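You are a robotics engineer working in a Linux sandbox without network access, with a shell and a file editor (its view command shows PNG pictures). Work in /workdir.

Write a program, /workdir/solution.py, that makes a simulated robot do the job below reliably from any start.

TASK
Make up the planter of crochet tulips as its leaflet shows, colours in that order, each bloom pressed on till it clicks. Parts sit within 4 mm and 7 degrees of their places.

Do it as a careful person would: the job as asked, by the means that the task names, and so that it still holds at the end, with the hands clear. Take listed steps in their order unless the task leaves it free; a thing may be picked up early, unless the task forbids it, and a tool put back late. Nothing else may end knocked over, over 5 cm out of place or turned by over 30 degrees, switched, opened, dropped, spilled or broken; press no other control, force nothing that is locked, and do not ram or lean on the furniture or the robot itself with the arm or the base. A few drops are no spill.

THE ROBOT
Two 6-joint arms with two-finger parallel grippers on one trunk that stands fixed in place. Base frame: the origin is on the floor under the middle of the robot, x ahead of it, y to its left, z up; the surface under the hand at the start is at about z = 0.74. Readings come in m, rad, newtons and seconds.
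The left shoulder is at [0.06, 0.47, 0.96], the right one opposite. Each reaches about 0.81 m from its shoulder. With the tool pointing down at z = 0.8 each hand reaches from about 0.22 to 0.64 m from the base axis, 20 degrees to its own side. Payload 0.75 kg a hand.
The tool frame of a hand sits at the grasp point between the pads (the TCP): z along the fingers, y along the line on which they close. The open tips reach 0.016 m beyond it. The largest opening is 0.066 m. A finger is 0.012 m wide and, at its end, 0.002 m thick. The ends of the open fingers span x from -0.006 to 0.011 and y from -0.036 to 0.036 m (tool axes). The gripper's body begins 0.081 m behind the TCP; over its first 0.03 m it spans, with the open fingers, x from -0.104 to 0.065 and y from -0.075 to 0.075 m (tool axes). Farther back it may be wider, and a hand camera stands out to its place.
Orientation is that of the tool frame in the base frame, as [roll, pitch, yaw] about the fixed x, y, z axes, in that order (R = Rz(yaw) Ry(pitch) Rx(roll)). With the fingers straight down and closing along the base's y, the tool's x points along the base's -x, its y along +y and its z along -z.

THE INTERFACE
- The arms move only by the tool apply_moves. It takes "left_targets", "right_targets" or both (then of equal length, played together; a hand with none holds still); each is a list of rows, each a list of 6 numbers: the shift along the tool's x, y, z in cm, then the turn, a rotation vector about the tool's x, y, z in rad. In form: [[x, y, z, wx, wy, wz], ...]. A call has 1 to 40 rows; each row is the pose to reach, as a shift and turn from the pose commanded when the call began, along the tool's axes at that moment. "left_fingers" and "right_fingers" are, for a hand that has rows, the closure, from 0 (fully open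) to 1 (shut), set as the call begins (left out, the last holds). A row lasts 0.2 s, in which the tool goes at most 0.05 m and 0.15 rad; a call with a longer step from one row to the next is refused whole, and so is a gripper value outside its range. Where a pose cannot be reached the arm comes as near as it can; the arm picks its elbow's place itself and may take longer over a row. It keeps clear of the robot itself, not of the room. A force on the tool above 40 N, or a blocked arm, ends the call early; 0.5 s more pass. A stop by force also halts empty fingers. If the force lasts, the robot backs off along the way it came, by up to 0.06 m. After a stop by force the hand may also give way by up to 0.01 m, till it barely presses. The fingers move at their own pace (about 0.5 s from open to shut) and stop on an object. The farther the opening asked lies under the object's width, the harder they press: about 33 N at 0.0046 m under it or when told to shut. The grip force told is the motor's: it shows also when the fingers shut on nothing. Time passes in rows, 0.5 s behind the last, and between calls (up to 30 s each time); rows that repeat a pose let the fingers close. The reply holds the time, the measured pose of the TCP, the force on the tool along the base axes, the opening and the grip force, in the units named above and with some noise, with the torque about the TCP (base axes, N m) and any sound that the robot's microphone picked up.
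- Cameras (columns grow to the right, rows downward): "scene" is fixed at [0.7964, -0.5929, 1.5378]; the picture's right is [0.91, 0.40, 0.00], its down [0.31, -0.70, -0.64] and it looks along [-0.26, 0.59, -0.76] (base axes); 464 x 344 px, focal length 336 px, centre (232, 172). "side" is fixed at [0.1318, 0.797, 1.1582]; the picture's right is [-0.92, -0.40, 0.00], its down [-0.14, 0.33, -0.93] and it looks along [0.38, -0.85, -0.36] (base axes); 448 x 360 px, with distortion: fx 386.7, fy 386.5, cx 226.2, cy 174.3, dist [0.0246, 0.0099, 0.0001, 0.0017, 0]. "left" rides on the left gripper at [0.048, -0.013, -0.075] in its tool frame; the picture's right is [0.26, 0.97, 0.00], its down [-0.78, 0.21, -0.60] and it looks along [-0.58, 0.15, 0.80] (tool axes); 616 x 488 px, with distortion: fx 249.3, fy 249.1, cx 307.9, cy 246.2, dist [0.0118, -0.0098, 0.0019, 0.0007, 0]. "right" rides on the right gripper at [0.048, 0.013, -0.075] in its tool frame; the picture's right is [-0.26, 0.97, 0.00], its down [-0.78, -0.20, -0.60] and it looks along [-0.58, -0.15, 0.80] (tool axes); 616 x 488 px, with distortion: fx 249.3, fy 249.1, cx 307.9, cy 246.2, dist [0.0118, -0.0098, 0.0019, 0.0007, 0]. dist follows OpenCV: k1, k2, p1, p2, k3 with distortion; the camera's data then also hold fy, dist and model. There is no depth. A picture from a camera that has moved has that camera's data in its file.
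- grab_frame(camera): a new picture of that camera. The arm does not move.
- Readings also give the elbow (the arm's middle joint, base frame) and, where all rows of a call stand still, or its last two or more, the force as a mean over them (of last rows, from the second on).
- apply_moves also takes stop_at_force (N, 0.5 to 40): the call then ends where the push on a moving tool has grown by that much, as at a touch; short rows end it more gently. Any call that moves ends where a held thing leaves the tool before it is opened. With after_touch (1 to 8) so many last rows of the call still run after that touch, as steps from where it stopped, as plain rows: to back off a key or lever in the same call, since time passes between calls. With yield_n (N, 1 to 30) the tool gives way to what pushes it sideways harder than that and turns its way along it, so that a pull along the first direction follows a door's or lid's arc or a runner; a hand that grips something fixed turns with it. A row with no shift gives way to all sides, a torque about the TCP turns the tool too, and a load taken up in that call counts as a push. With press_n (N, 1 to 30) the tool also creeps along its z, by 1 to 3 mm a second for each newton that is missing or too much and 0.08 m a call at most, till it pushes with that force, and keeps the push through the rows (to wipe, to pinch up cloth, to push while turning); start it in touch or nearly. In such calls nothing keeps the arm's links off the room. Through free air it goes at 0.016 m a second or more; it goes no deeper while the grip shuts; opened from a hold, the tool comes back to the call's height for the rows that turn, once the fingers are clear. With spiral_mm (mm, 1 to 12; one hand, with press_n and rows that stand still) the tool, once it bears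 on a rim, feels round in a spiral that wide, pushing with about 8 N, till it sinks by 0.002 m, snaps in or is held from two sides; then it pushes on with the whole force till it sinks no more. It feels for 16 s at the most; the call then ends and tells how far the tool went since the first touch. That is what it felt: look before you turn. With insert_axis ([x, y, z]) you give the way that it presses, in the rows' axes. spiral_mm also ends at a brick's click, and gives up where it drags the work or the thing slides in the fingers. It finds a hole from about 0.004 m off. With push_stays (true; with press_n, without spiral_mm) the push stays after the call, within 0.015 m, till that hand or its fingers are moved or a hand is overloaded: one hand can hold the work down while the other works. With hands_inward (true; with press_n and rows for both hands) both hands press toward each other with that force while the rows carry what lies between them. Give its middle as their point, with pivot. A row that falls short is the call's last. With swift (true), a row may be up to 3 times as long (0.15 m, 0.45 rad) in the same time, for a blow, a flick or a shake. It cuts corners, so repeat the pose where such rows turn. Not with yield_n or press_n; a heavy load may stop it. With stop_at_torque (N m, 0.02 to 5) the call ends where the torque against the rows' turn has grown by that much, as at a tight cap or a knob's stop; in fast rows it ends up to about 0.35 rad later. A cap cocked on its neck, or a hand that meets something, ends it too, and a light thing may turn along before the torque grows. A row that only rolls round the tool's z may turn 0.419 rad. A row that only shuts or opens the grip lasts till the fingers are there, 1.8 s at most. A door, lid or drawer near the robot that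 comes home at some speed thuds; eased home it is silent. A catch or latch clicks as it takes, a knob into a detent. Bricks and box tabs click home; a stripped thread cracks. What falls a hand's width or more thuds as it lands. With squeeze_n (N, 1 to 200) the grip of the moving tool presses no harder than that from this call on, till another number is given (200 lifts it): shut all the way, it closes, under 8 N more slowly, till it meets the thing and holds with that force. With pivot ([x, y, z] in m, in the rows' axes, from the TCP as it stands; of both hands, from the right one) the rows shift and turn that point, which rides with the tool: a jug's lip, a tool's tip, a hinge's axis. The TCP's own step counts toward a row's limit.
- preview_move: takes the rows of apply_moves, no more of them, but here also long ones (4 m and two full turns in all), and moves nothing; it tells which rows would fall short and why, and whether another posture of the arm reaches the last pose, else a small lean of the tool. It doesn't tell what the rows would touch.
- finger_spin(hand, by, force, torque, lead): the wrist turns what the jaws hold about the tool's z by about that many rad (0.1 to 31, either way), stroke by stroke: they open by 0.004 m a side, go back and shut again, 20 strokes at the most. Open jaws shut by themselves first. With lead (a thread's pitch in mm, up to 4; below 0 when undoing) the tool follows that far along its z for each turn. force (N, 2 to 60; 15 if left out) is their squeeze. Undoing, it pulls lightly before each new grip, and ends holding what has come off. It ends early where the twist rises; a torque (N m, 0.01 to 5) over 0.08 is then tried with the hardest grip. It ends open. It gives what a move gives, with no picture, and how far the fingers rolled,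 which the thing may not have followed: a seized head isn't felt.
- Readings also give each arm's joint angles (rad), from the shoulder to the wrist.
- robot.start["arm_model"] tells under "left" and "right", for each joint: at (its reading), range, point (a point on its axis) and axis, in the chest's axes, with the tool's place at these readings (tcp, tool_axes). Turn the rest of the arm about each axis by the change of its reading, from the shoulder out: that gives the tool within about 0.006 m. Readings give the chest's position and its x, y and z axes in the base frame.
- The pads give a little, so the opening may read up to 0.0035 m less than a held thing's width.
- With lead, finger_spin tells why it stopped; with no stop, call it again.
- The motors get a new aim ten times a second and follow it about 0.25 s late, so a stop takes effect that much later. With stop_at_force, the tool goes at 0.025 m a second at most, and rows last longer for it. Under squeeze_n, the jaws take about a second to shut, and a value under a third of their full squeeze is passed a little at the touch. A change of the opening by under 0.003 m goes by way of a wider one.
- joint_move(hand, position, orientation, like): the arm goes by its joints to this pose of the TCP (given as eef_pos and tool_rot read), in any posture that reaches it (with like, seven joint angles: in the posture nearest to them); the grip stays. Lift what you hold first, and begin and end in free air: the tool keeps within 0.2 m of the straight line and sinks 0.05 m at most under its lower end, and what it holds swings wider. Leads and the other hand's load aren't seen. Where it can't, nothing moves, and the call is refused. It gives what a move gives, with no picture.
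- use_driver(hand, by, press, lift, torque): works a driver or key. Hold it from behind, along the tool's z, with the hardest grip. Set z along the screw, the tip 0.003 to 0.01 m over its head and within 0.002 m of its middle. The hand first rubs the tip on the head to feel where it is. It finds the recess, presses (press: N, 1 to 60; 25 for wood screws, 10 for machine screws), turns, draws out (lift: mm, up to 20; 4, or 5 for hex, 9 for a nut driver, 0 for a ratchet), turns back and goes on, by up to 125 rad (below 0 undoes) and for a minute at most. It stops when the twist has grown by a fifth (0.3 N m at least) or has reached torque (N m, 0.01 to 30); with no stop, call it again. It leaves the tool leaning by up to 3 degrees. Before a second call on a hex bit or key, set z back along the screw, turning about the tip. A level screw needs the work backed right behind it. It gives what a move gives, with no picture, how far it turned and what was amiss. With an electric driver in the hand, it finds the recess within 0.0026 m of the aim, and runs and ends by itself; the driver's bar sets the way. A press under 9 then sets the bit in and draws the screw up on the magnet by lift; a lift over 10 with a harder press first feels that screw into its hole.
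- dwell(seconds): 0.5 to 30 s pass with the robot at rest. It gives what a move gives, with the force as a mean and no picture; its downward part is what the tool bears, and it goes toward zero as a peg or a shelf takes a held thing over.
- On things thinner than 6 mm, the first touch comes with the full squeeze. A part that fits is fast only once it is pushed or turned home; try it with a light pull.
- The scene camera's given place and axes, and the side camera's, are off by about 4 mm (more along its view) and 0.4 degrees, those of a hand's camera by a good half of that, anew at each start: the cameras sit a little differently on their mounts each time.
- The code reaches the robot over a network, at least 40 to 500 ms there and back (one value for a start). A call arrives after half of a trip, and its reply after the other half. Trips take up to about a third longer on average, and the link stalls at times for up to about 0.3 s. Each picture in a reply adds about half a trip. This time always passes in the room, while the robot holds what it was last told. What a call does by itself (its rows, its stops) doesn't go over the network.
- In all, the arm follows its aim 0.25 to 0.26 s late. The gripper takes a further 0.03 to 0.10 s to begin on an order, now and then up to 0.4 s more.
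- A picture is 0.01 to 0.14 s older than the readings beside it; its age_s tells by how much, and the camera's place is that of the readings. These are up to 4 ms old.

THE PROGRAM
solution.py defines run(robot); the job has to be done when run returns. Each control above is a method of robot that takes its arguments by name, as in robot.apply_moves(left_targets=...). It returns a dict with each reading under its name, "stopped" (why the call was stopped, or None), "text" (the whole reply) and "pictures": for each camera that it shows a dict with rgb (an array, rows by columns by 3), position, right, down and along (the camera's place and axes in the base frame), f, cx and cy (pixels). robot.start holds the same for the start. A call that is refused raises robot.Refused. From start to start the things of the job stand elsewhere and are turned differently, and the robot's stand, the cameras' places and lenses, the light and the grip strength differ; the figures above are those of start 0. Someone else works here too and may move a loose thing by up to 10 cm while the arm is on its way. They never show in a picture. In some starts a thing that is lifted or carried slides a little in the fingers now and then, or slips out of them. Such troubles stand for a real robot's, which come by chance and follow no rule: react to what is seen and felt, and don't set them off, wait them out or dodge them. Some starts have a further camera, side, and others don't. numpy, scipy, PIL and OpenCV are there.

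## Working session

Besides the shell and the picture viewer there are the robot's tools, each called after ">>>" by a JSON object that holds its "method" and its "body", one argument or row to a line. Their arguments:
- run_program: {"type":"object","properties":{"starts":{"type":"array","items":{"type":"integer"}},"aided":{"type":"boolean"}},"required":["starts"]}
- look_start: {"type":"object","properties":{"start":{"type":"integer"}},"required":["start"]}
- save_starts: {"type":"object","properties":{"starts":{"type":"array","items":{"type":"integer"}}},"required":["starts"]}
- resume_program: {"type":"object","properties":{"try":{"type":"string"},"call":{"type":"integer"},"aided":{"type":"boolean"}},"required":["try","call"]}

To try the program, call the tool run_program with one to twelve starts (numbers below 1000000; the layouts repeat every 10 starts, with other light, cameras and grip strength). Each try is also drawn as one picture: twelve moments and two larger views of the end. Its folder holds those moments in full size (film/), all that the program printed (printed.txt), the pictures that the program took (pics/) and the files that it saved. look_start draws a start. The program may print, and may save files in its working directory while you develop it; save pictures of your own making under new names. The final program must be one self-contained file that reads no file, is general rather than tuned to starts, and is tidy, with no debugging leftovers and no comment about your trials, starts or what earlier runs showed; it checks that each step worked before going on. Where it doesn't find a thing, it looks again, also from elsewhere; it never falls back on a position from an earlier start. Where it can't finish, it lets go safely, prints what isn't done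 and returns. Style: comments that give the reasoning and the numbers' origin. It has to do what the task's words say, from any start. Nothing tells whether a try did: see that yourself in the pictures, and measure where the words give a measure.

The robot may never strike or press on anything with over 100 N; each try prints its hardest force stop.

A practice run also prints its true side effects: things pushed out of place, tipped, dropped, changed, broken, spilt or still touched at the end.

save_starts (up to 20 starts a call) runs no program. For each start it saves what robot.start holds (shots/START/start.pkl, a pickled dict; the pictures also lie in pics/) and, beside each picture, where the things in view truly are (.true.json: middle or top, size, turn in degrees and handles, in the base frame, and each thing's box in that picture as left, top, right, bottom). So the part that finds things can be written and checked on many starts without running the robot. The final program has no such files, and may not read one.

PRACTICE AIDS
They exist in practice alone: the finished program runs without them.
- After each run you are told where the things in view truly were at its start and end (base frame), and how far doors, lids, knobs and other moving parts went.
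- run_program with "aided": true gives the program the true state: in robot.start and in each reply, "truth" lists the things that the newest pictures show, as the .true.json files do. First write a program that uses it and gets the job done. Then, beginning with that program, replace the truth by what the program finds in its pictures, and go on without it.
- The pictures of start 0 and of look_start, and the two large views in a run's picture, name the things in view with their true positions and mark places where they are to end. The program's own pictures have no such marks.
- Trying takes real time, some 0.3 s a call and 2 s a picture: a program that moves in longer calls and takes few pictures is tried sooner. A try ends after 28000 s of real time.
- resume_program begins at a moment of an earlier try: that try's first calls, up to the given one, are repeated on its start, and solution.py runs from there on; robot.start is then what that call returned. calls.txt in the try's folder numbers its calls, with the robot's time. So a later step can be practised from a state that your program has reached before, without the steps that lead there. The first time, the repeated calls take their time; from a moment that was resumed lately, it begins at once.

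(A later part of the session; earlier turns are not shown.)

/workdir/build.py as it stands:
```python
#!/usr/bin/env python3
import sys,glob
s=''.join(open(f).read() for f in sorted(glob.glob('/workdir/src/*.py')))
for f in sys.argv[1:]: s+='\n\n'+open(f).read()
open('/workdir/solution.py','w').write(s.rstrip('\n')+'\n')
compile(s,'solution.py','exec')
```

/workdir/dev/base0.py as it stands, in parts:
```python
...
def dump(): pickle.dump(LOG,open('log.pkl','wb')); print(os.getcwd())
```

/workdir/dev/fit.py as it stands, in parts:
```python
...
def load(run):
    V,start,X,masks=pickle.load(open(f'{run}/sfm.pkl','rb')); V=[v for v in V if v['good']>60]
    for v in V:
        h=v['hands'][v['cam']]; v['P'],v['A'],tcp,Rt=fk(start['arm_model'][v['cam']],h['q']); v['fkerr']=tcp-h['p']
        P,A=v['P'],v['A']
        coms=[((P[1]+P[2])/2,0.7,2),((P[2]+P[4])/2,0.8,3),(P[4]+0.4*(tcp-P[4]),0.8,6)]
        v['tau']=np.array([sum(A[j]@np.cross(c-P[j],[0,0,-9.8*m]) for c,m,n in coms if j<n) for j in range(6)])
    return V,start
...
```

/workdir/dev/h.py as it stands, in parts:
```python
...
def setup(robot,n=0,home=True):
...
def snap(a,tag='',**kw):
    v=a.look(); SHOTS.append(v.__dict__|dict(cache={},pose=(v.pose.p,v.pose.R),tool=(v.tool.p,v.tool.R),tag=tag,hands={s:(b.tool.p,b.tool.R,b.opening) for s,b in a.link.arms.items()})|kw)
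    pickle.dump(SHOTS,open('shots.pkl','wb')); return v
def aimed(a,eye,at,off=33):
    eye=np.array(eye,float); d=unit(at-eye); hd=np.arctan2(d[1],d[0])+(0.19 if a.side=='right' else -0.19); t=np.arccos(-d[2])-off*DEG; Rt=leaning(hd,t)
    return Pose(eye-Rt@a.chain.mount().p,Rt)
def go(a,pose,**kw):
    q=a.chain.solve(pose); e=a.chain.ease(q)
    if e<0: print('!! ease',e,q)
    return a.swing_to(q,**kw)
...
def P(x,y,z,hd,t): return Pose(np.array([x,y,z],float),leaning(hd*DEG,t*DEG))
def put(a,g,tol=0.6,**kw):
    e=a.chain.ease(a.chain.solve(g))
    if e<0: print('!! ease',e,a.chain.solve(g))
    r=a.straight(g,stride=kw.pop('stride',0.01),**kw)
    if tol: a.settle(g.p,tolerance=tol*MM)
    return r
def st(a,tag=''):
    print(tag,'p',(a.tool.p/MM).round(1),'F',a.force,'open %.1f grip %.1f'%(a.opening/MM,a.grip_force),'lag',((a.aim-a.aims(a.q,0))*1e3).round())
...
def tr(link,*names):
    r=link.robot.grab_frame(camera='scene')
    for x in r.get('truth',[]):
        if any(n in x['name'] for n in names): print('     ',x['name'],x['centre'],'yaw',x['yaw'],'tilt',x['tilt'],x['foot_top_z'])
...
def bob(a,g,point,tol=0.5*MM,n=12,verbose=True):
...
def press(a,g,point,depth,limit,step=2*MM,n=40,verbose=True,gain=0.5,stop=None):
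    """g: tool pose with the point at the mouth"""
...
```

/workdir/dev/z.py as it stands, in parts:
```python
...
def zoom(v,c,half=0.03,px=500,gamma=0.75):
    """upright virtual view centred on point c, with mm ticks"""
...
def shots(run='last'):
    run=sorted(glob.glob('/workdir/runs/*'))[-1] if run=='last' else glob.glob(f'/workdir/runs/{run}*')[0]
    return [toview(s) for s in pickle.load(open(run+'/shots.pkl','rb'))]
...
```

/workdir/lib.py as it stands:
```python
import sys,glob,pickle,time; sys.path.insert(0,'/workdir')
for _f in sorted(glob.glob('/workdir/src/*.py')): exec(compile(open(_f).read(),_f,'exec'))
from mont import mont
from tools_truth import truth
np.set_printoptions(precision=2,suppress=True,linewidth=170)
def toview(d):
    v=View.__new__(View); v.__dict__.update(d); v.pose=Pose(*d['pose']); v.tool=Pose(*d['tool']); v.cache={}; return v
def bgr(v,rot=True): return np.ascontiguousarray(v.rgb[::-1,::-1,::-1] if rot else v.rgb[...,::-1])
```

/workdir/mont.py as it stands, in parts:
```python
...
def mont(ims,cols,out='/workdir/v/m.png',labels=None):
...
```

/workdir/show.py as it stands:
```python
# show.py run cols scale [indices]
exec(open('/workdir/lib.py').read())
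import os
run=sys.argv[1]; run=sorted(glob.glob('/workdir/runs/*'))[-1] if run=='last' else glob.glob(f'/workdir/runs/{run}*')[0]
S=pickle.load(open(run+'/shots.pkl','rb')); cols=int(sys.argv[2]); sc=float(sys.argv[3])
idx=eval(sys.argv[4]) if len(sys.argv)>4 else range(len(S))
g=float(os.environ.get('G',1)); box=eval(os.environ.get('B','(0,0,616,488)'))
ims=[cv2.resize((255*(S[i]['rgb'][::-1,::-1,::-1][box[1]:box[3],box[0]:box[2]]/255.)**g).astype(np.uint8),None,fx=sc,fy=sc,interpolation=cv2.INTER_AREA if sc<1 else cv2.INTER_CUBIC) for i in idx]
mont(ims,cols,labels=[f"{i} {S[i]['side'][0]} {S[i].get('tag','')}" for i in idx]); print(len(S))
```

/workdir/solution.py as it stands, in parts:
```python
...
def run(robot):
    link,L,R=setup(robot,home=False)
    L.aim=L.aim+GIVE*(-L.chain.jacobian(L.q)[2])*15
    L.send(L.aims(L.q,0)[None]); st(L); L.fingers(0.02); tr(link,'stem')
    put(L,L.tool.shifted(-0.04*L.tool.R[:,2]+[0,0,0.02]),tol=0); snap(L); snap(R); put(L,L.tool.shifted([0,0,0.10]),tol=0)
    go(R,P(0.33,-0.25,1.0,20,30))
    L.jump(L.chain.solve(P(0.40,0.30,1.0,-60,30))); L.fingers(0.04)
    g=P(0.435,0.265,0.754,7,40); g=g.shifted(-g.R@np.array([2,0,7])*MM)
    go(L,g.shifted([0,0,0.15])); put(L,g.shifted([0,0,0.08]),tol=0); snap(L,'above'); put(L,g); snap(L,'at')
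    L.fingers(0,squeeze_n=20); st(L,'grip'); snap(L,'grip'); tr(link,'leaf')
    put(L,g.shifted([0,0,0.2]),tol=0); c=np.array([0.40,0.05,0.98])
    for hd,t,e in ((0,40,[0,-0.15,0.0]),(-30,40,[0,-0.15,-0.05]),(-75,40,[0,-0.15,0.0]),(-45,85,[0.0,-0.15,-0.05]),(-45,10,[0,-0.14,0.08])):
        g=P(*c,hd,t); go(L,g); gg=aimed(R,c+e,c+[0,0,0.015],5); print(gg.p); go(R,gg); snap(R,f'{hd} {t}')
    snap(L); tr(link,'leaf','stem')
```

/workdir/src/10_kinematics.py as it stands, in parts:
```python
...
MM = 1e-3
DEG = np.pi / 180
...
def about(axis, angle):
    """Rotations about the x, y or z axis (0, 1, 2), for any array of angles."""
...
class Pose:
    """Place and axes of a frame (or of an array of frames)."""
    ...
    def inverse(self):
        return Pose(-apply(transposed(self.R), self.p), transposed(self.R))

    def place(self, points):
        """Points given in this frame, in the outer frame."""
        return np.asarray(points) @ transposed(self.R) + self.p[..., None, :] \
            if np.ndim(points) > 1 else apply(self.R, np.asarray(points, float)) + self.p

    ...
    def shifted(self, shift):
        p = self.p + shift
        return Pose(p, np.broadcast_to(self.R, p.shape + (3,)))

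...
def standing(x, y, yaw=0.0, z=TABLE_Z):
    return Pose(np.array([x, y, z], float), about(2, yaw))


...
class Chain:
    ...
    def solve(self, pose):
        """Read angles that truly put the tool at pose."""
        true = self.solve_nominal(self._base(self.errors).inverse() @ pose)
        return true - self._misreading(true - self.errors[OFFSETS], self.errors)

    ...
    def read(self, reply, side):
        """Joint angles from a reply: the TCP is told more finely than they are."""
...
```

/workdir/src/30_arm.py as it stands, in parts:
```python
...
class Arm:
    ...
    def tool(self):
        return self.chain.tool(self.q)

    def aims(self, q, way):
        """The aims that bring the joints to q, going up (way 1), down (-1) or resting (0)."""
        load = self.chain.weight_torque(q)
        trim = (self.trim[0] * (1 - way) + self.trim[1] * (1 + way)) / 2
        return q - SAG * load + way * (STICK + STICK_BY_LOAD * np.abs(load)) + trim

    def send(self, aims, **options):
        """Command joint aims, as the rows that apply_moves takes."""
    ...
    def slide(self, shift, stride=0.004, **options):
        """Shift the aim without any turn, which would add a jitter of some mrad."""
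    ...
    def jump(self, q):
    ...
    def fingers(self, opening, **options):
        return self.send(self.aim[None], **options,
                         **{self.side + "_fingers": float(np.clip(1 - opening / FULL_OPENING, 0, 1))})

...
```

>>> {"method": "resume_program", "body": {
  "try": "runs/025_start0",
  "call": 147,
  "aided": true
}}

```text
start 0: the program ran to its end; ended at 348 s after 42 calls; force stops 0; side effects: tulip leaves4 is still touched; picture: runs/026_start0/film.png
truly, at the start (base frame, m): clay planter middle [0.561, -0.029, 0.763], turned -94.0 degrees; soil pad middle [0.449, -0.032, 0.766], turned -95.0 degrees; tulip stem middle [0.484, 0.173, 0.814], turned -87.0 degrees; leaf pair middle [0.385, 0.372, 0.776], turned 102.0 degrees; tulip stem middle [0.524, 0.174, 0.814], turned -87.0 degrees; leaf pair middle [0.629, 0.311, 0.776], turned 122.0 degrees; tulip stem middle [0.57, 0.175, 0.814], turned -87.0 degrees; leaf pair middle [0.752, 0.285, 0.776], turned -144.0 degrees; tulip stem middle [0.608, 0.178, 0.814], turned -87.0 degrees; leaf pair middle [0.435, 0.265, 0.776], turned -83.0 degrees; tulip stem middle [0.651, 0.177, 0.814], turned -87.0 degrees; leaf pair middle [0.543, 0.359, 0.776], turned -13.0 degrees; crochet toadstool middle [0.364, 0.159, 0.769], turned 75.0 degrees; tulip bloom middle [0.646, -0.225, 0.76], turned 17.0 degrees; tulip bloom middle [0.481, -0.249, 0.76], turned 111.0 degrees; tulip bloom middle [0.545, -0.308, 0.76], turned 111.0 degrees
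truly, at the end (base frame, m): clay planter middle [0.566, -0.023, 0.763], turned -94.0 degrees; soil pad middle [0.564, -0.021, 0.774], turned -94.0 degrees; tulip stem middle [0.574, 0.003, 0.831], turned -74.0 degrees; leaf pair middle [0.385, 0.372, 0.776], turned 102.0 degrees; tulip stem middle [0.523, 0.176, 0.813], turned -87.0 degrees; leaf pair middle [0.629, 0.311, 0.776], turned 122.0 degrees; tulip stem middle [0.57, 0.173, 0.813], turned -87.0 degrees; leaf pair middle [0.752, 0.285, 0.776], turned -144.0 degrees; tulip stem middle [0.607, 0.178, 0.814], turned -87.0 degrees; leaf pair middle [0.407, 0.047, 0.991], turned -134.0 degrees; tulip stem middle [0.649, 0.177, 0.814], turned -87.0 degrees; leaf pair middle [0.543, 0.359, 0.776], turned -13.0 degrees; crochet toadstool middle [0.364, 0.159, 0.769], turned 75.0 degrees; tulip bloom middle [0.646, -0.225, 0.76], turned 17.0 degrees; tulip bloom middle [0.481, -0.249, 0.76], turned 111.0 degrees; tulip bloom middle [0.545, -0.308, 0.76], turned 111.0 degrees
 p [571.7   8.9 823.8] F [ 0.8 -2.4  4.9] open 5.6 grip 32.9 lag [-1.  1. -1.  4. -1. -2.]
      tulip stem [0.575, 0.003, 0.831] yaw -73.0 tilt 0 [0.764, 0.899]
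      tulip stem [0.523, 0.176, 0.813] yaw -87.0 tilt 3 [0.746, 0.881]
      tulip stem [0.57, 0.173, 0.813] yaw -87.0 tilt 3 [0.746, 0.881]
      tulip stem [0.607, 0.178, 0.814] yaw -87.0 tilt 2 [0.746, 0.881]
      tulip stem [0.649, 0.177, 0.814] yaw -87.0 tilt 2 [0.746, 0.881]
grip p [434.7 263.7 765.8] F [ 0.05 -0.32 -1.96] open 17.5 grip 18.1 lag [  2.  -4.  -3. -10.  -4.  14.]
      leaf pair [0.385, 0.372, 0.776] yaw 102.0 tilt 0 [0.74, 0.812]
      leaf pair [0.629, 0.311, 0.776] yaw 122.0 tilt 0 [0.74, 0.812]
      leaf pair [0.752, 0.285, 0.776] yaw -144.0 tilt 0 [0.74, 0.812]
      leaf pair [0.436, 0.264, 0.777] yaw -83.0 tilt 0 [0.741, 0.813]
      leaf pair [0.543, 0.359, 0.776] yaw -13.0 tilt 0 [0.74, 0.812]
[ 0.4  -0.02  1.03]
[ 0.4  -0.04  1.  ]
[ 0.4  -0.02  1.03]
!! ease -0.050812006613450686 [-0.96  0.31  2.13  2.88  0.78 -3.03]
[ 0.4  -0.04  1.  ]
[0.4  0.   1.06]
      tulip stem [0.574, 0.003, 0.831] yaw -74.0 tilt 0 [0.764, 0.899]
      leaf pair [0.385, 0.372, 0.776] yaw 102.0 tilt 0 [0.74, 0.812]
      tulip stem [0.523, 0.176, 0.813] yaw -87.0 tilt 3 [0.746, 0.881]
      leaf pair [0.629, 0.311, 0.776] yaw 122.0 tilt 0 [0.74, 0.812]
      tulip stem [0.57, 0.173, 0.813] yaw -87.0 tilt 3 [0.746, 0.881]
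      leaf pair [0.752, 0.285, 0.776] yaw -144.0 tilt 0 [0.74, 0.812]
      tulip stem [0.607, 0.178, 0.814] yaw -87.0 tilt 2 [0.746, 0.881]
      leaf pair [0.407, 0.047, 0.991] yaw -134.0 tilt 29 [0.942, 1.039]
      tulip stem [0.649, 0.177, 0.814] yaw -87.0 tilt 2 [0.746, 0.881]
      leaf pair [0.543, 0.359, 0.776] yaw -13.0 tilt 0 [0.74, 0.812]
```

```bash
cd /workdir && python3 show.py last 4 0.8
```

```text
11
```

View /workdir/v/m.png

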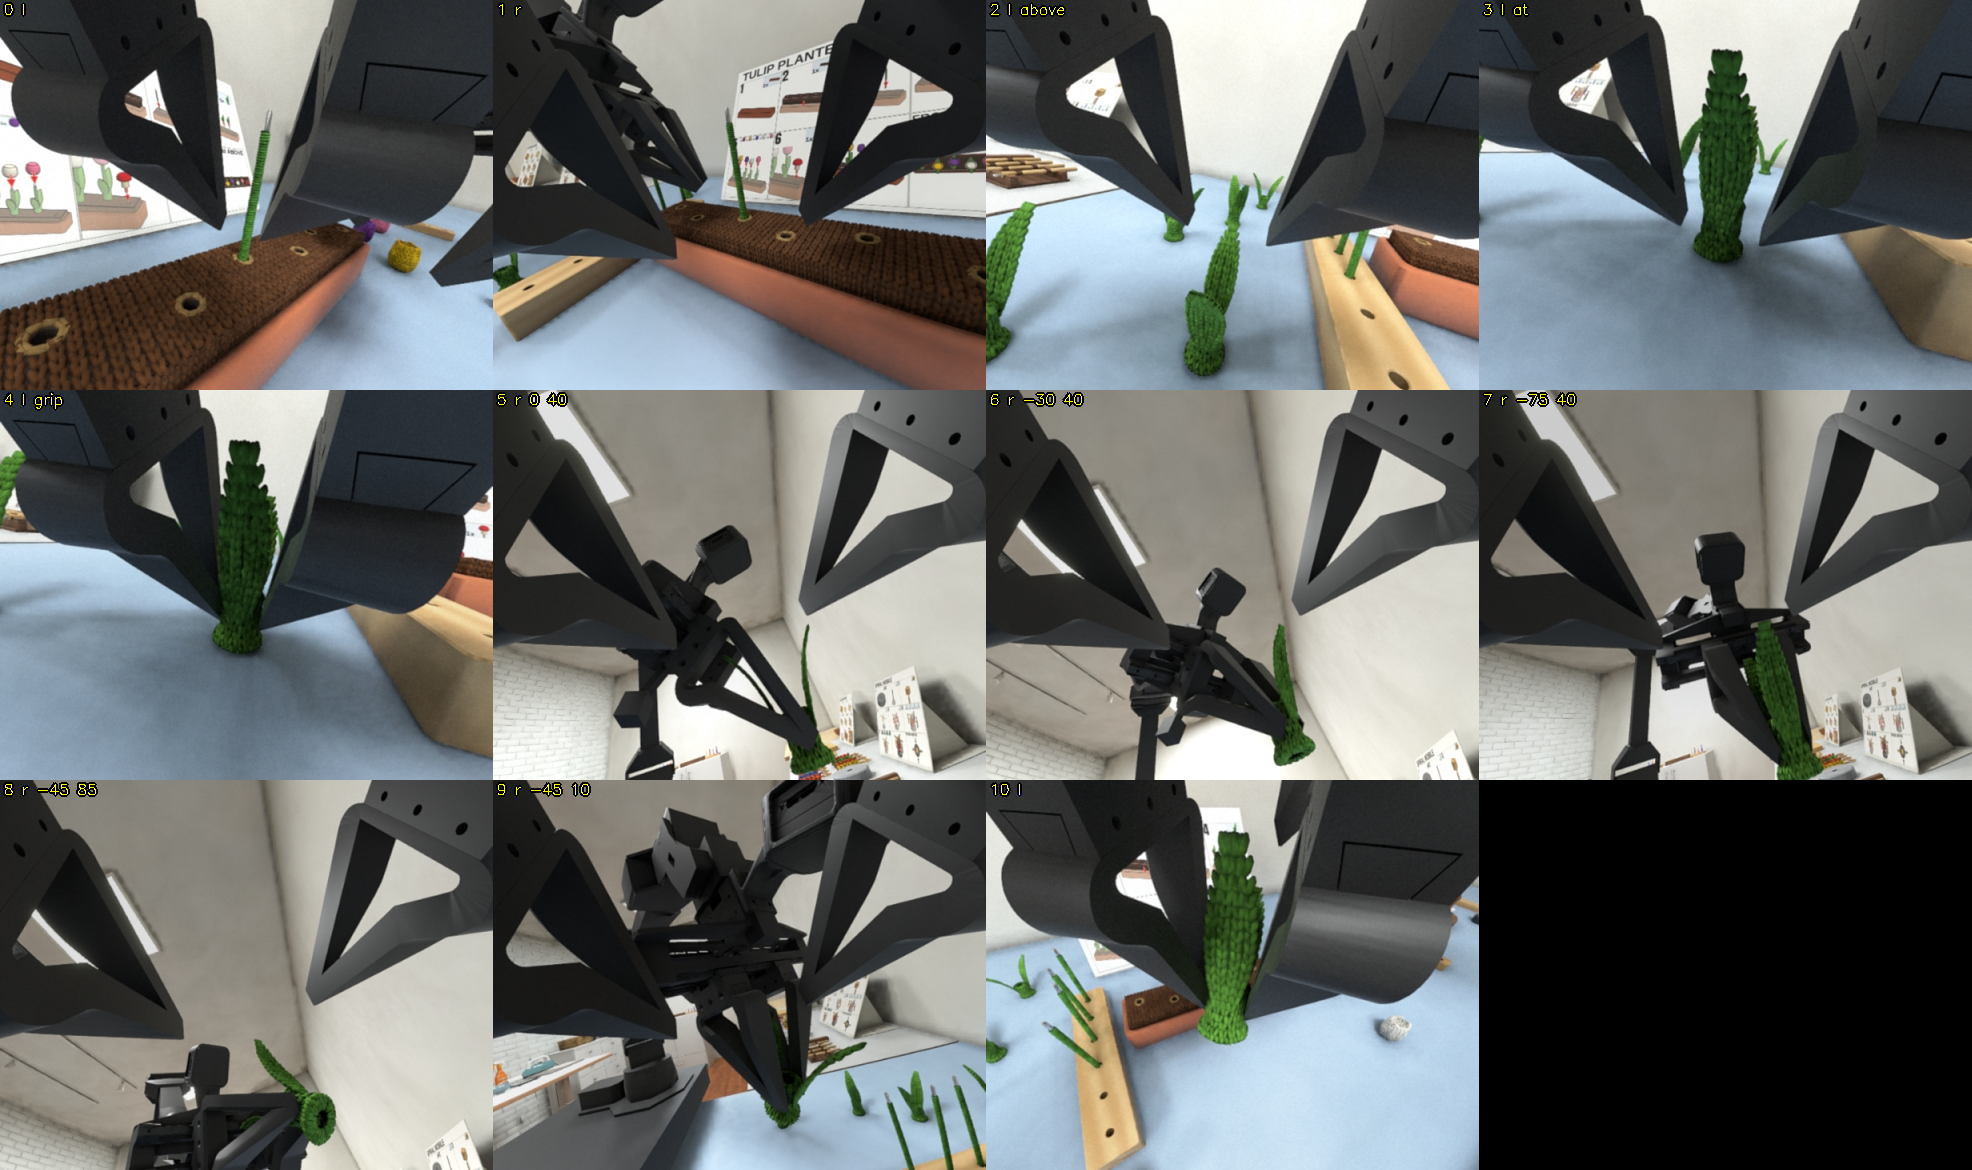

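```bash
cd /workdir && tail -1 runs/026_start0/calls.txt; cat > dev/t.py <<'EOF'
exec(open('/workdir/dev/z.py').read())
S=shots(); 
G=Pose(*S[4].hands['left'][:2]).inverse()@standing(.4355,.2645,-83*DEG,0.7405)
ims=[]
for i in (3,5,6,7,8,9):
    P_=Pose(*S[i].hands['left'][:2])@G
    ims.append(zoom(S[i],P_.place([0,0,0.03]) if i!=8 else P_.p,0.05 if i!=8 else 0.025,500,0.6))
mont(ims,3)
EOF
python3 dev/t.py
```

```text
189 347.3 s grab_frame
```

View /workdir/v/m.png

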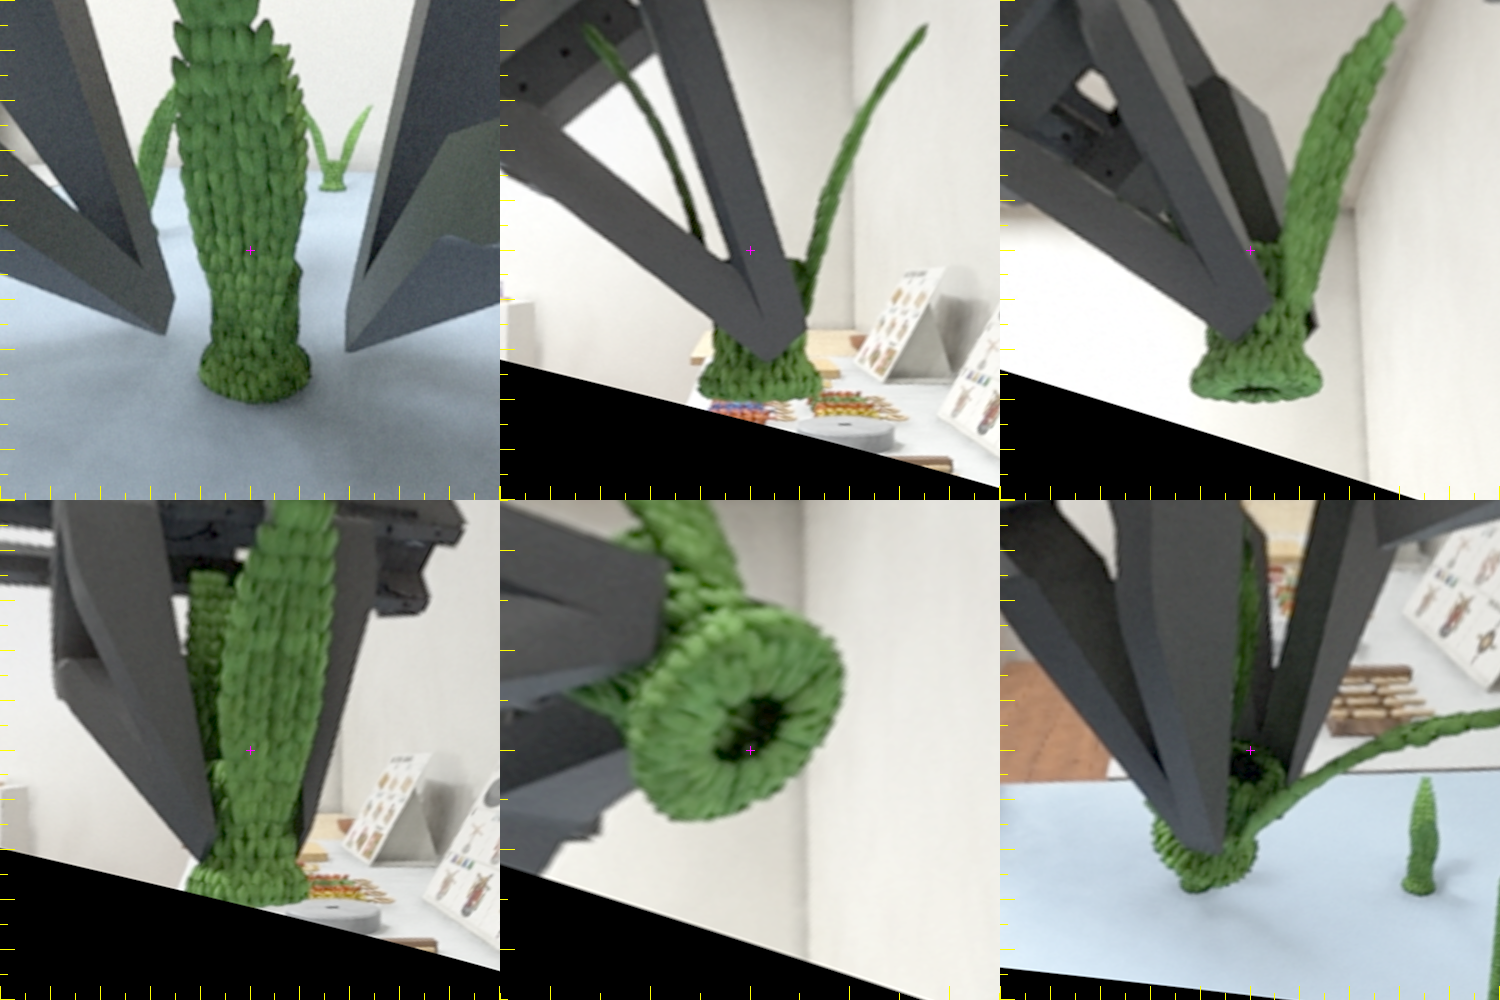

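```bash
cd /workdir
cat > dev/t.py <<'EOF'
exec(open('/workdir/dev/z.py').read())
S=shots('026'); 
G=Pose(*S[4].hands['left'][:2]).inverse()@standing(.4355,.2645,-83*DEG,0.7405)
pickle.dump((G.p,G.R),open('/workdir/dev/state3.pkl','wb'))
EOF
python3 dev/t.py
cat > dev/e10.py <<'EOF'
def run(robot):
    link,L,R=setup(robot,home=False)
    G=Pose(*pickle.load(open('/workdir/dev/state3.pkl','rb'))); h=np.array([.5745,.003,.899])
    R.jump(R.chain.solve(P(0.33,-0.25,1.0,20,30)))
    L.jump(L.chain.solve(P(0.45,0.1,1.0,-45,40)))
    g=Pose(h,about(2,-135*DEG))@G.inverse()
    go(L,g.shifted([0,0,0.04])); put(L,g.shifted([0,0,0.008]),tol=0)
    go(R,aimed(R,h+[-0.12,-0.13,0.03],h,30)); snap(L); snap(R)
EOF
./build.py dev/h.py dev/e10.py
```

```text
(no output)
```

>>> {"method": "resume_program", "body": {
  "try": "runs/026_start0",
  "call": 189,
  "aided": true
}}

```text
start 0: the program ran to its end; ended at 364 s after 7 calls; force stops 0; side effects: tulip leaves4 is still touched; picture: runs/027_start0/film.png
truly, at the start (base frame, m): clay planter middle [0.561, -0.029, 0.763], turned -94.0 degrees; soil pad middle [0.449, -0.032, 0.766], turned -95.0 degrees; tulip stem middle [0.484, 0.173, 0.814], turned -87.0 degrees; leaf pair middle [0.385, 0.372, 0.776], turned 102.0 degrees; tulip stem middle [0.524, 0.174, 0.814], turned -87.0 degrees; leaf pair middle [0.629, 0.311, 0.776], turned 122.0 degrees; tulip stem middle [0.57, 0.175, 0.814], turned -87.0 degrees; leaf pair middle [0.752, 0.285, 0.776], turned -144.0 degrees; tulip stem middle [0.608, 0.178, 0.814], turned -87.0 degrees; leaf pair middle [0.435, 0.265, 0.776], turned -83.0 degrees; tulip stem middle [0.651, 0.177, 0.814], turned -87.0 degrees; leaf pair middle [0.543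, 0.359, 0.776], turned -13.0 degrees; crochet toadstool middle [0.364, 0.159, 0.769], turned 75.0 degrees; tulip bloom middle [0.646, -0.225, 0.76], turned 17.0 degrees; tulip bloom middle [0.481, -0.249, 0.76], turned 111.0 degrees; tulip bloom middle [0.545, -0.308, 0.76], turned 111.0 degrees
truly, at the end (base frame, m): clay planter middle [0.566, -0.023, 0.763], turned -94.0 degrees; soil pad middle [0.564, -0.021, 0.774], turned -94.0 degrees; tulip stem middle [0.574, 0.003, 0.831], turned -74.0 degrees; leaf pair middle [0.385, 0.372, 0.776], turned 102.0 degrees; tulip stem middle [0.523, 0.176, 0.813], turned -87.0 degrees; leaf pair middle [0.629, 0.311, 0.776], turned 122.0 degrees; tulip stem middle [0.57, 0.173, 0.813], turned -87.0 degrees; leaf pair middle [0.752, 0.285, 0.776], turned -144.0 degrees; tulip stem middle [0.607, 0.178, 0.814], turned -87.0 degrees; leaf pair middle [0.573, 0.003, 0.939], turned -135.0 degrees; tulip stem middle [0.649, 0.177, 0.814], turned -87.0 degrees; leaf pair middle [0.543, 0.359, 0.776], turned -13.0 degrees; crochet toadstool middle [0.364, 0.159, 0.769], turned 75.0 degrees; tulip bloom middle [0.646, -0.225, 0.76], turned 17.0 degrees; tulip bloom middle [0.481, -0.249, 0.76], turned 111.0 degrees; tulip bloom middle [0.545, -0.308, 0.76], turned 111.0 degrees
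```

```bash
cd /workdir && tail -1 runs/027_start0/calls.txt; cat > dev/t.py <<'EOF'
exec(open('/workdir/dev/z.py').read())
S=shots(); c=np.array([.5745,.003,.905]); G=Pose(*pickle.load(open('/workdir/dev/state3.pkl','rb'))); print((Pose(*S[0].hands['left'][:2])@G).p)
mont([zoom(s,c,0.025,500) for s in S]+[cv2.resize(bgr(s),(500,500)) for s in S],4)
EOF
python3 dev/t.py
```

```text
196 363.4 s grab_frame
[0.57 0.   0.9 ]
```

View /workdir/v/m.png

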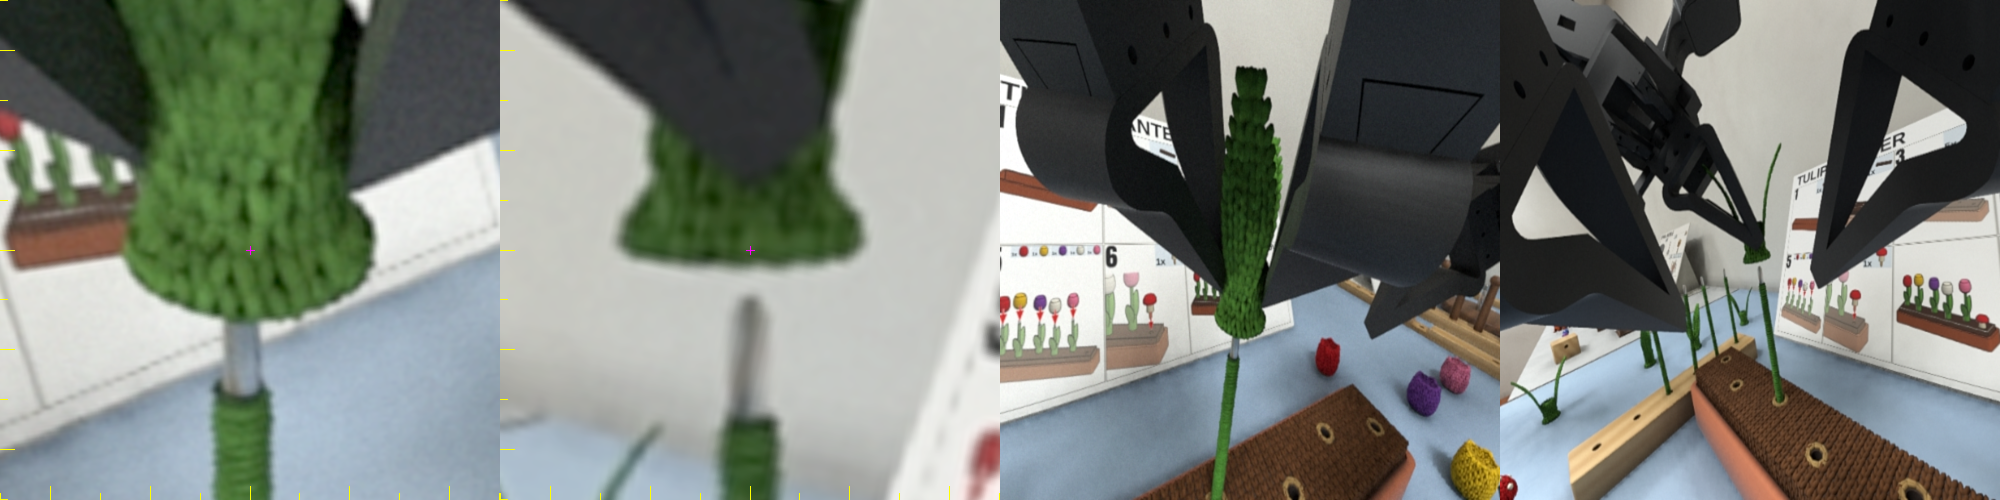

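```bash
cd /workdir && cat > dev/e10.py <<'EOF'
def run(robot):
    link,L,R=setup(robot,home=False)
    G=Pose(*pickle.load(open('/workdir/dev/state3.pkl','rb'))); h=np.array([.5745-0.0014,.003+0.0014,.900])
    g=Pose(h,about(2,-135*DEG))@G.inverse(); put(L,g.shifted([0,0,0.015]),tol=0)
    bob(L,g.shifted([0,0,3*MM]),G.p,tol=0.7*MM); snap(R)
    L.slide(np.array([0,0,-6*MM]),stride=0.002); print((L.tool.place(G.p)-h)/MM,L.force); snap(R)
    press(L,g,G.p,110*MM,6,step=5*MM); snap(R); snap(L); tr(link,'planter','pad')
    L.send(L.aims(L.q,0)[None]); L.fingers(0.03); put(L,L.tool.shifted(-0.03*L.tool.R[:,2]),tol=0); snap(R); put(L,L.tool.shifted([-0.04,0.04,0.14]),tol=0); L.fingers(0.066)
    go(L,P(0.35,0.3,1.0,-40,30))
    g=P(0.481,-0.249,0.764,25,45); g=g.shifted(-g.R@np.array([2,0,7])*MM)
    go(R,g.shifted([0,0,0.15])); R.fingers(0.055); put(R,g.shifted([0,0,0.06]),tol=0); put(R,g); snap(R,'at')
    R.fingers(0,squeeze_n=20); st(R,'grip'); snap(R,'grip'); tr(link,'bloom')
    put(R,g.shifted([0,0,0.2]),tol=0); c=np.array([0.38,-0.05,0.98])
    for hd,t,e in ((0,45,[0,0.15,0.0]),(75,45,[0,0.15,0.0]),(75,100,[0.0,0.15,-0.03])):
        g=P(*c,hd,t); go(R,g); gg=aimed(L,c+e,c,22); go(L,gg); snap(L,f'{hd} {t}')
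    snap(R); tr(link,'bloom')
EOF
./build.py dev/h.py dev/e10.py
```

```text
(no output)
```

>>> {"method": "resume_program", "body": {
  "try": "runs/027_start0",
  "call": 196,
  "aided": true
}}

```text
start 0: the program ran to its end; ended at 506 s after 70 calls; force stops 0; side effects: tulip yellow is still touched; picture: runs/028_start0/film.png
truly, at the start (base frame, m): clay planter middle [0.561, -0.029, 0.763], turned -94.0 degrees; soil pad middle [0.449, -0.032, 0.766], turned -95.0 degrees; tulip stem middle [0.484, 0.173, 0.814], turned -87.0 degrees; leaf pair middle [0.385, 0.372, 0.776], turned 102.0 degrees; tulip stem middle [0.524, 0.174, 0.814], turned -87.0 degrees; leaf pair middle [0.629, 0.311, 0.776], turned 122.0 degrees; tulip stem middle [0.57, 0.175, 0.814], turned -87.0 degrees; leaf pair middle [0.752, 0.285, 0.776], turned -144.0 degrees; tulip stem middle [0.608, 0.178, 0.814], turned -87.0 degrees; leaf pair middle [0.435, 0.265, 0.776], turned -83.0 degrees; tulip stem middle [0.651, 0.177, 0.814], turned -87.0 degrees; leaf pair middle [0.543, 0.359, 0.776], turned -13.0 degrees; crochet toadstool middle [0.364, 0.159, 0.769], turned 75.0 degrees; tulip bloom middle [0.646, -0.225, 0.76], turned 17.0 degrees; tulip bloom middle [0.481, -0.249, 0.76], turned 111.0 degrees; tulip bloom middle [0.545, -0.308, 0.76], turned 111.0 degrees
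truly, at the end (base frame, m): clay planter middle [0.566, -0.023, 0.763], turned -94.0 degrees; soil pad middle [0.565, -0.021, 0.774], turned -94.0 degrees; tulip stem middle [0.575, 0.003, 0.831], turned -77.0 degrees; leaf pair middle [0.385, 0.372, 0.776], turned 102.0 degrees; tulip stem middle [0.523, 0.176, 0.813], turned -87.0 degrees; leaf pair middle [0.629, 0.311, 0.776], turned 122.0 degrees; tulip stem middle [0.57, 0.173, 0.813], turned -87.0 degrees; leaf pair middle [0.752, 0.285, 0.776], turned -144.0 degrees; tulip stem middle [0.607, 0.178, 0.814], turned -87.0 degrees; leaf pair middle [0.575, 0.003, 0.836], turned -135.0 degrees; tulip stem middle [0.649, 0.177, 0.814], turned -87.0 degrees; leaf pair middle [0.543, 0.359, 0.776], turned -13.0 degrees; crochet toadstool middle [0.364, 0.159, 0.769], turned 75.0 degrees; tulip bloom middle [0.646, -0.225, 0.76], turned 17.0 degrees; tulip bloom middle [0.559, -0.113, 1.072], turned 138.0 degrees; tulip bloom middle [0.545, -0.308, 0.76], turned 111.0 degrees
bob [[-0.6, 0.3, -0.3]]
[ 1.61 -1.02 -1.31] [ 1.5 -0.9  3.3]
  p 0 [ 0.7 -0.3 -7.7] F 0.0 [ 0.2 -0.2  3.7] [ 3. -2.  2.]
  p 1 [  1.   -0.5 -11.2] F 0.0 [ 1.  -1.   2.7] [ 0. -4.  2.]
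  p 2 [ -0.    0.4 -17.6] F 0.0 [ 2.1 -1.9  2. ] [ 1. -2.  4.]
  p 3 [ -0.3   0.5 -22.4] F 0.0 [-0.3  0.5  1.6] [ 1. -1.  3.]
  p 4 [ -0.1   0.1 -28. ] F 0.0 [-0.8  0.6  2.2] [ 2. -0.  3.]
  p 5 [  0.1  -0.2 -32.3] F 0.0 [ 1.7 -1.4  2.5] [ 0. -1.  3.]
  p 6 [ -0.3  -0.1 -37.4] F 0.0 [ 1.2 -1.8  2.6] [ 0. -1.  3.]
  p 7 [ -0.   -0.7 -41.1] F 0.0 [ 1.1 -1.4  2.2] [-1. -1.  3.]
  p 8 [ -0.   -0.1 -46.6] F 0.1 [ 1. -2.  3.] [-1. -2.  4.]
  p 9 [  0.   -0.1 -50.8] F 0.0 [ 1.2 -0.8  3.3] [ 0. -2.  3.]
  p 10 [  0.2  -0.5 -56.5] F 0.2 [ 0.7 -0.6  2.8] [-1. -2.  4.]
  p 11 [ -0.5  -0.3 -61.3] F 0.0 [ 0.1 -1.4  3. ] [-1. -1.  2.]
  p 12 [ -0.8  -0.4 -65.4] F 0.0 [ 1.3 -1.2  2.5] [-2. -2.  0.]
  p 13 [ -0.8  -0.5 -71.8] F 0.3 [ 1.9 -1.9  1.1] [-1. -1. -1.]
  p 14 [ -0.7  -0.6 -75.9] F 0.0 [ 0.2 -0.3  2.3] [-1. -1. -1.]
  p 15 [ -0.8  -0.6 -81.8] F 0.1 [ 0.7 -1.   4. ] [ 1.  0. -1.]
  p 16 [ -0.6  -0.5 -87.3] F 0.0 [-2.   0.9  3. ] [ 1.  1. -3.]
  p 17 [ -0.4  -0.7 -91.7] F 0.0 [-1.2 -1.3  2.5] [ 0. -1. -4.]
  p 18 [  0.2   0.  -96.5] F 0.0 [ 0.4 -1.   1.9] [-1. -1. -5.]
  p 19 [  1.   -0.3 -99.1] F 0.0 [ 0.3 -0.8  3.5] [-4. -5. -3.]
  p 20 [  1.8  -0.9 -99.3] F 0.8 [ 1.1 -1.   8.5] [ -8. -10.  -3.]
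  p 21 [  2.1  -1.1 -99.5] F 2.5 [ 5.1 -3.9  9.1] [-10. -13.  -3.]
  p 22 [  2.1  -1.2 -99.4] F 4.3 [ 3.2 -3.2  8.9] [-15. -16.  -2.]
      clay planter [0.566, -0.023, 0.763] yaw -94.0 tilt 0 [0.74, 0.786]
      soil pad [0.565, -0.021, 0.774] yaw -94.0 tilt 0 [0.748, 0.8]
!! ease -0.030171068570615772 [ 0.52  0.14  2.12 -0.5   0.12  0.58]
!! ease -0.01970234125397667 [ 0.52  0.37  2.18 -2.91  0.19  2.99]
!! ease -0.1520669064803059 [ 0.52  0.56  2.16 -3.04  0.36  3.13]
grip p [ 481.3 -251.3  778.6] F [-1.14 -0.41 -2.18] open 33.0 grip 18.0 lag [  -16.    15.     3.  -109.    36. -6191.]
      tulip bloom [0.646, -0.225, 0.76] yaw 17.0 tilt 0 [0.74, 0.78]
      tulip bloom [0.482, -0.25, 0.76] yaw 110.0 tilt 0 [0.74, 0.78]
      tulip bloom [0.545, -0.308, 0.76] yaw 111.0 tilt 0 [0.74, 0.78]
      tulip bloom [0.646, -0.225, 0.76] yaw 17.0 tilt 0 [0.74, 0.78]
      tulip bloom [0.559, -0.113, 1.072] yaw 138.0 tilt 73 [1.044, 1.101]
      tulip bloom [0.545, -0.308, 0.76] yaw 111.0 tilt 0 [0.74, 0.78]
```

```bash
cd /workdir && python3 show.py last 4 0.8; tail -1 runs/028_start0/calls.txt
```

```text
11
266 505.8 s grab_frame
```

View /workdir/v/m.png

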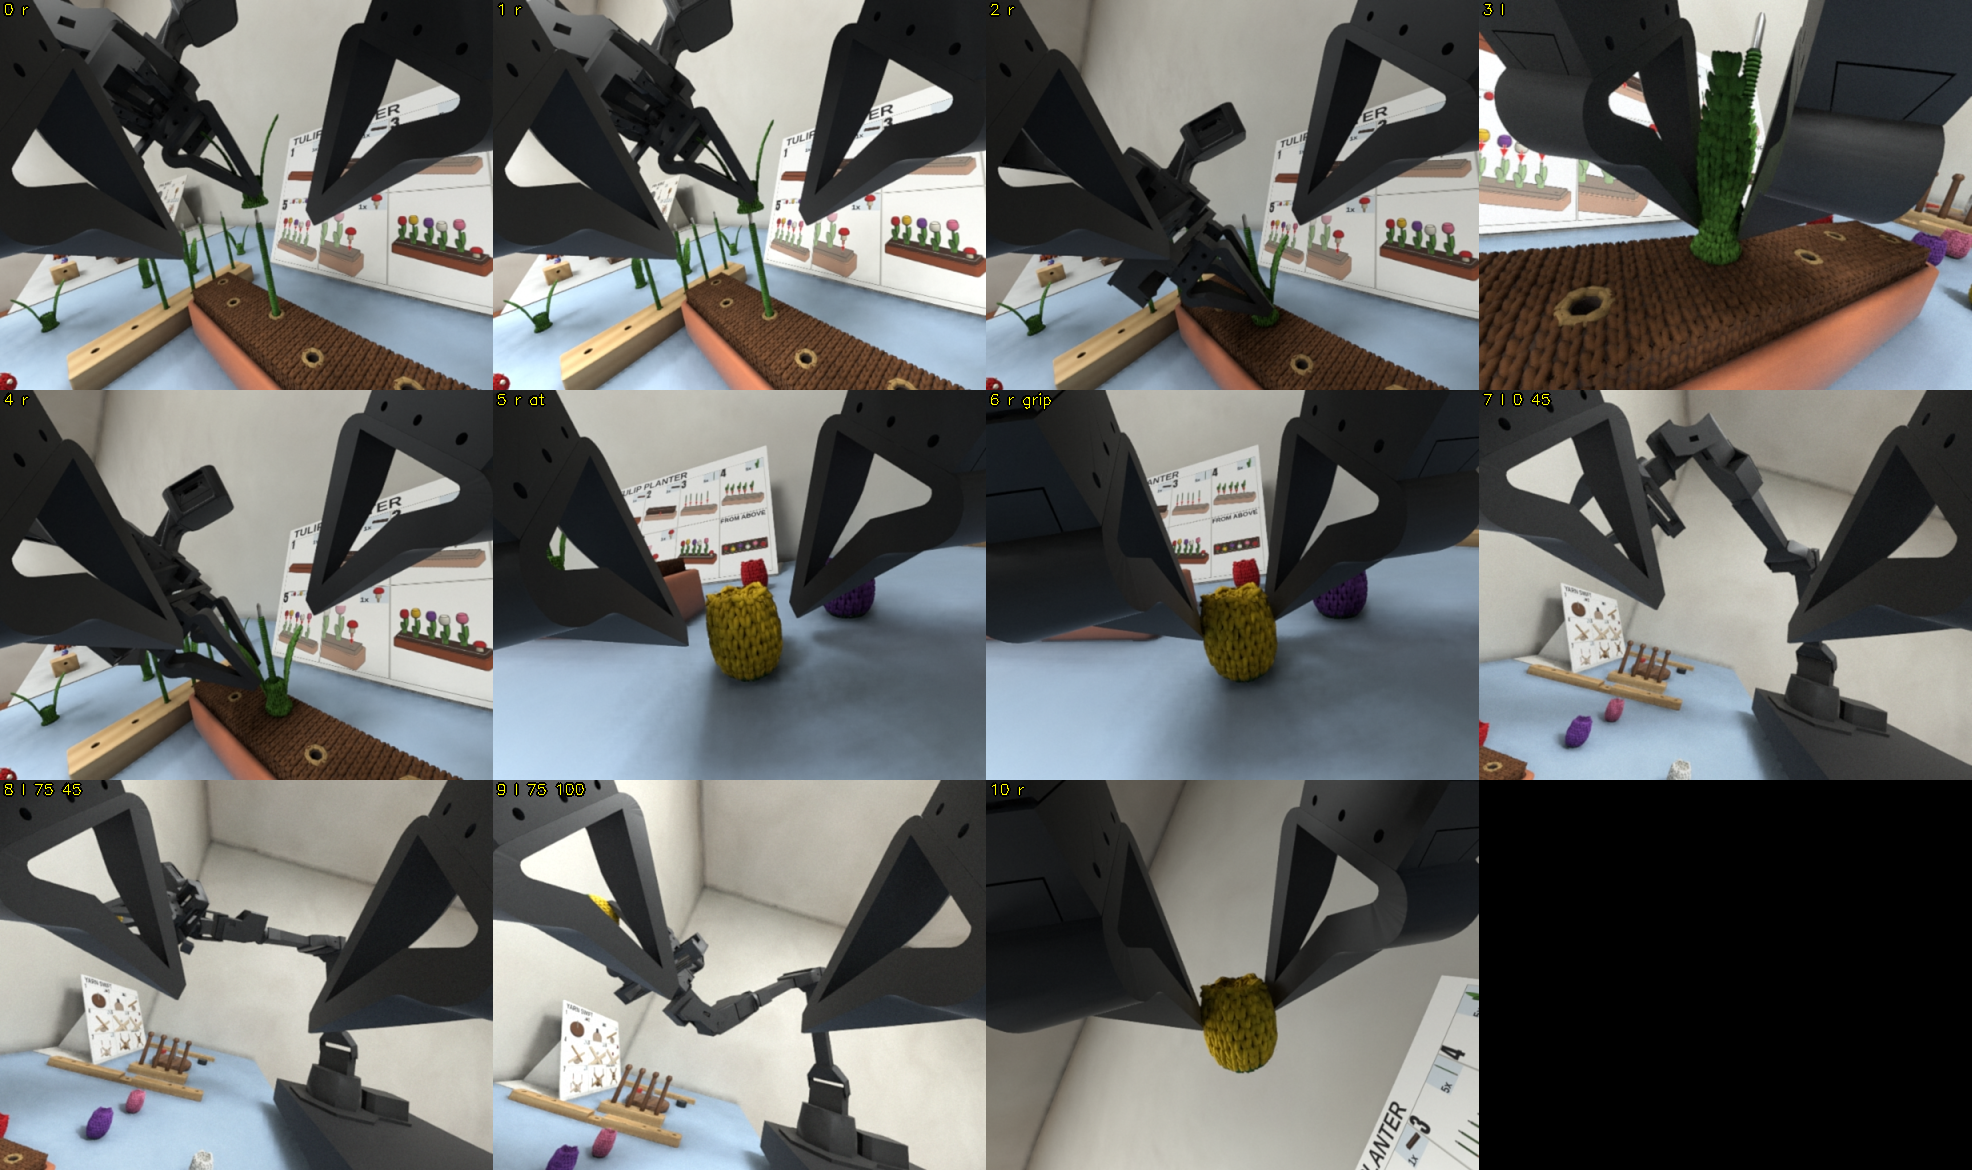

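```bash
cd /workdir
cat > dev/t.py <<'EOF'
exec(open('/workdir/dev/z.py').read())
S=shots('028'); 
G=Pose(*S[6].hands['right'][:2]).inverse()@standing(.482,-.250,25*DEG,0.74); print(G.p/MM,G.R)
pickle.dump((G.p,G.R),open('/workdir/dev/state4.pkl','wb'))
EOF
python3 dev/t.py
cat > dev/e10.py <<'EOF'
def run(robot):
    link,L,R=setup(robot,home=False)
    G=Pose(*pickle.load(open('/workdir/dev/state4.pkl','rb'))); h=np.array([.575,.003,.900])
    L.jump(L.chain.solve(P(0.35,0.3,1.0,-40,30)))
    c=np.array([0.42,0.0,1.0]); R.jump(R.chain.solve(P(*c,50,40)))
    for hd,t,e in ((30,40,[-0.04,0.15,0.0]),(70,40,[-0.04,0.15,-0.04]),(110,75,[0.0,0.14,-0.07])):
        g=P(*c,hd,t); go(R,g); gg=aimed(L,c+e,c,25); go(L,gg); snap(L,f'{hd} {t}')
    go(L,P(0.35,0.3,1.0,-40,30))
    g=Pose(h,about(2,45*DEG))@G.inverse()
    go(R,g.shifted([0,0,0.04])); put(R,g.shifted([0,0,0.008]),tol=0)
    go(L,aimed(L,h+[-0.12,0.11,0.04],h,30)); snap(L); snap(R); tr(link,'bloom')
EOF
./build.py dev/h.py dev/e10.py
```

```text
[25.81  1.28 28.66] [[-0.72 -0.   -0.69]
 [ 0.01  1.   -0.01]
 [ 0.69 -0.01 -0.72]]
```

>>> {"method": "resume_program", "body": {
  "try": "runs/028_start0",
  "call": 266,
  "aided": true
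}}

```text
start 0: the program ran to its end; ended at 554 s after 18 calls; force stops 0; side effects: tulip yellow is still touched; picture: runs/029_start0/film.png
truly, at the start (base frame, m): clay planter middle [0.561, -0.029, 0.763], turned -94.0 degrees; soil pad middle [0.449, -0.032, 0.766], turned -95.0 degrees; tulip stem middle [0.484, 0.173, 0.814], turned -87.0 degrees; leaf pair middle [0.385, 0.372, 0.776], turned 102.0 degrees; tulip stem middle [0.524, 0.174, 0.814], turned -87.0 degrees; leaf pair middle [0.629, 0.311, 0.776], turned 122.0 degrees; tulip stem middle [0.57, 0.175, 0.814], turned -87.0 degrees; leaf pair middle [0.752, 0.285, 0.776], turned -144.0 degrees; tulip stem middle [0.608, 0.178, 0.814], turned -87.0 degrees; leaf pair middle [0.435, 0.265, 0.776], turned -83.0 degrees; tulip stem middle [0.651, 0.177, 0.814], turned -87.0 degrees; leaf pair middle [0.543, 0.359, 0.776], turned -13.0 degrees; crochet toadstool middle [0.364, 0.159, 0.769], turned 75.0 degrees; tulip bloom middle [0.646, -0.225, 0.76], turned 17.0 degrees; tulip bloom middle [0.481, -0.249, 0.76], turned 111.0 degrees; tulip bloom middle [0.545, -0.308, 0.76], turned 111.0 degrees
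truly, at the end (base frame, m): clay planter middle [0.566, -0.023, 0.763], turned -94.0 degrees; soil pad middle [0.565, -0.021, 0.774], turned -94.0 degrees; tulip stem middle [0.575, 0.003, 0.831], turned -77.0 degrees; leaf pair middle [0.385, 0.372, 0.776], turned 102.0 degrees; tulip stem middle [0.523, 0.176, 0.813], turned -87.0 degrees; leaf pair middle [0.629, 0.311, 0.776], turned 122.0 degrees; tulip stem middle [0.57, 0.173, 0.813], turned -87.0 degrees; leaf pair middle [0.752, 0.285, 0.776], turned -144.0 degrees; tulip stem middle [0.607, 0.178, 0.814], turned -87.0 degrees; leaf pair middle [0.575, 0.003, 0.836], turned -135.0 degrees; tulip stem middle [0.649, 0.177, 0.814], turned -87.0 degrees; leaf pair middle [0.543, 0.359, 0.776], turned -13.0 degrees; crochet toadstool middle [0.364, 0.159, 0.769], turned 75.0 degrees; tulip bloom middle [0.646, -0.225, 0.76], turned 17.0 degrees; tulip bloom middle [0.575, 0.003, 0.93], turned 130.0 degrees; tulip bloom middle [0.545, -0.308, 0.76], turned 111.0 degrees
      tulip bloom [0.646, -0.225, 0.76] yaw 17.0 tilt 0 [0.74, 0.78]
      tulip bloom [0.575, 0.003, 0.93] yaw 130.0 tilt 1 [0.909, 0.95]
      tulip bloom [0.545, -0.308, 0.76] yaw 111.0 tilt 0 [0.74, 0.78]
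```

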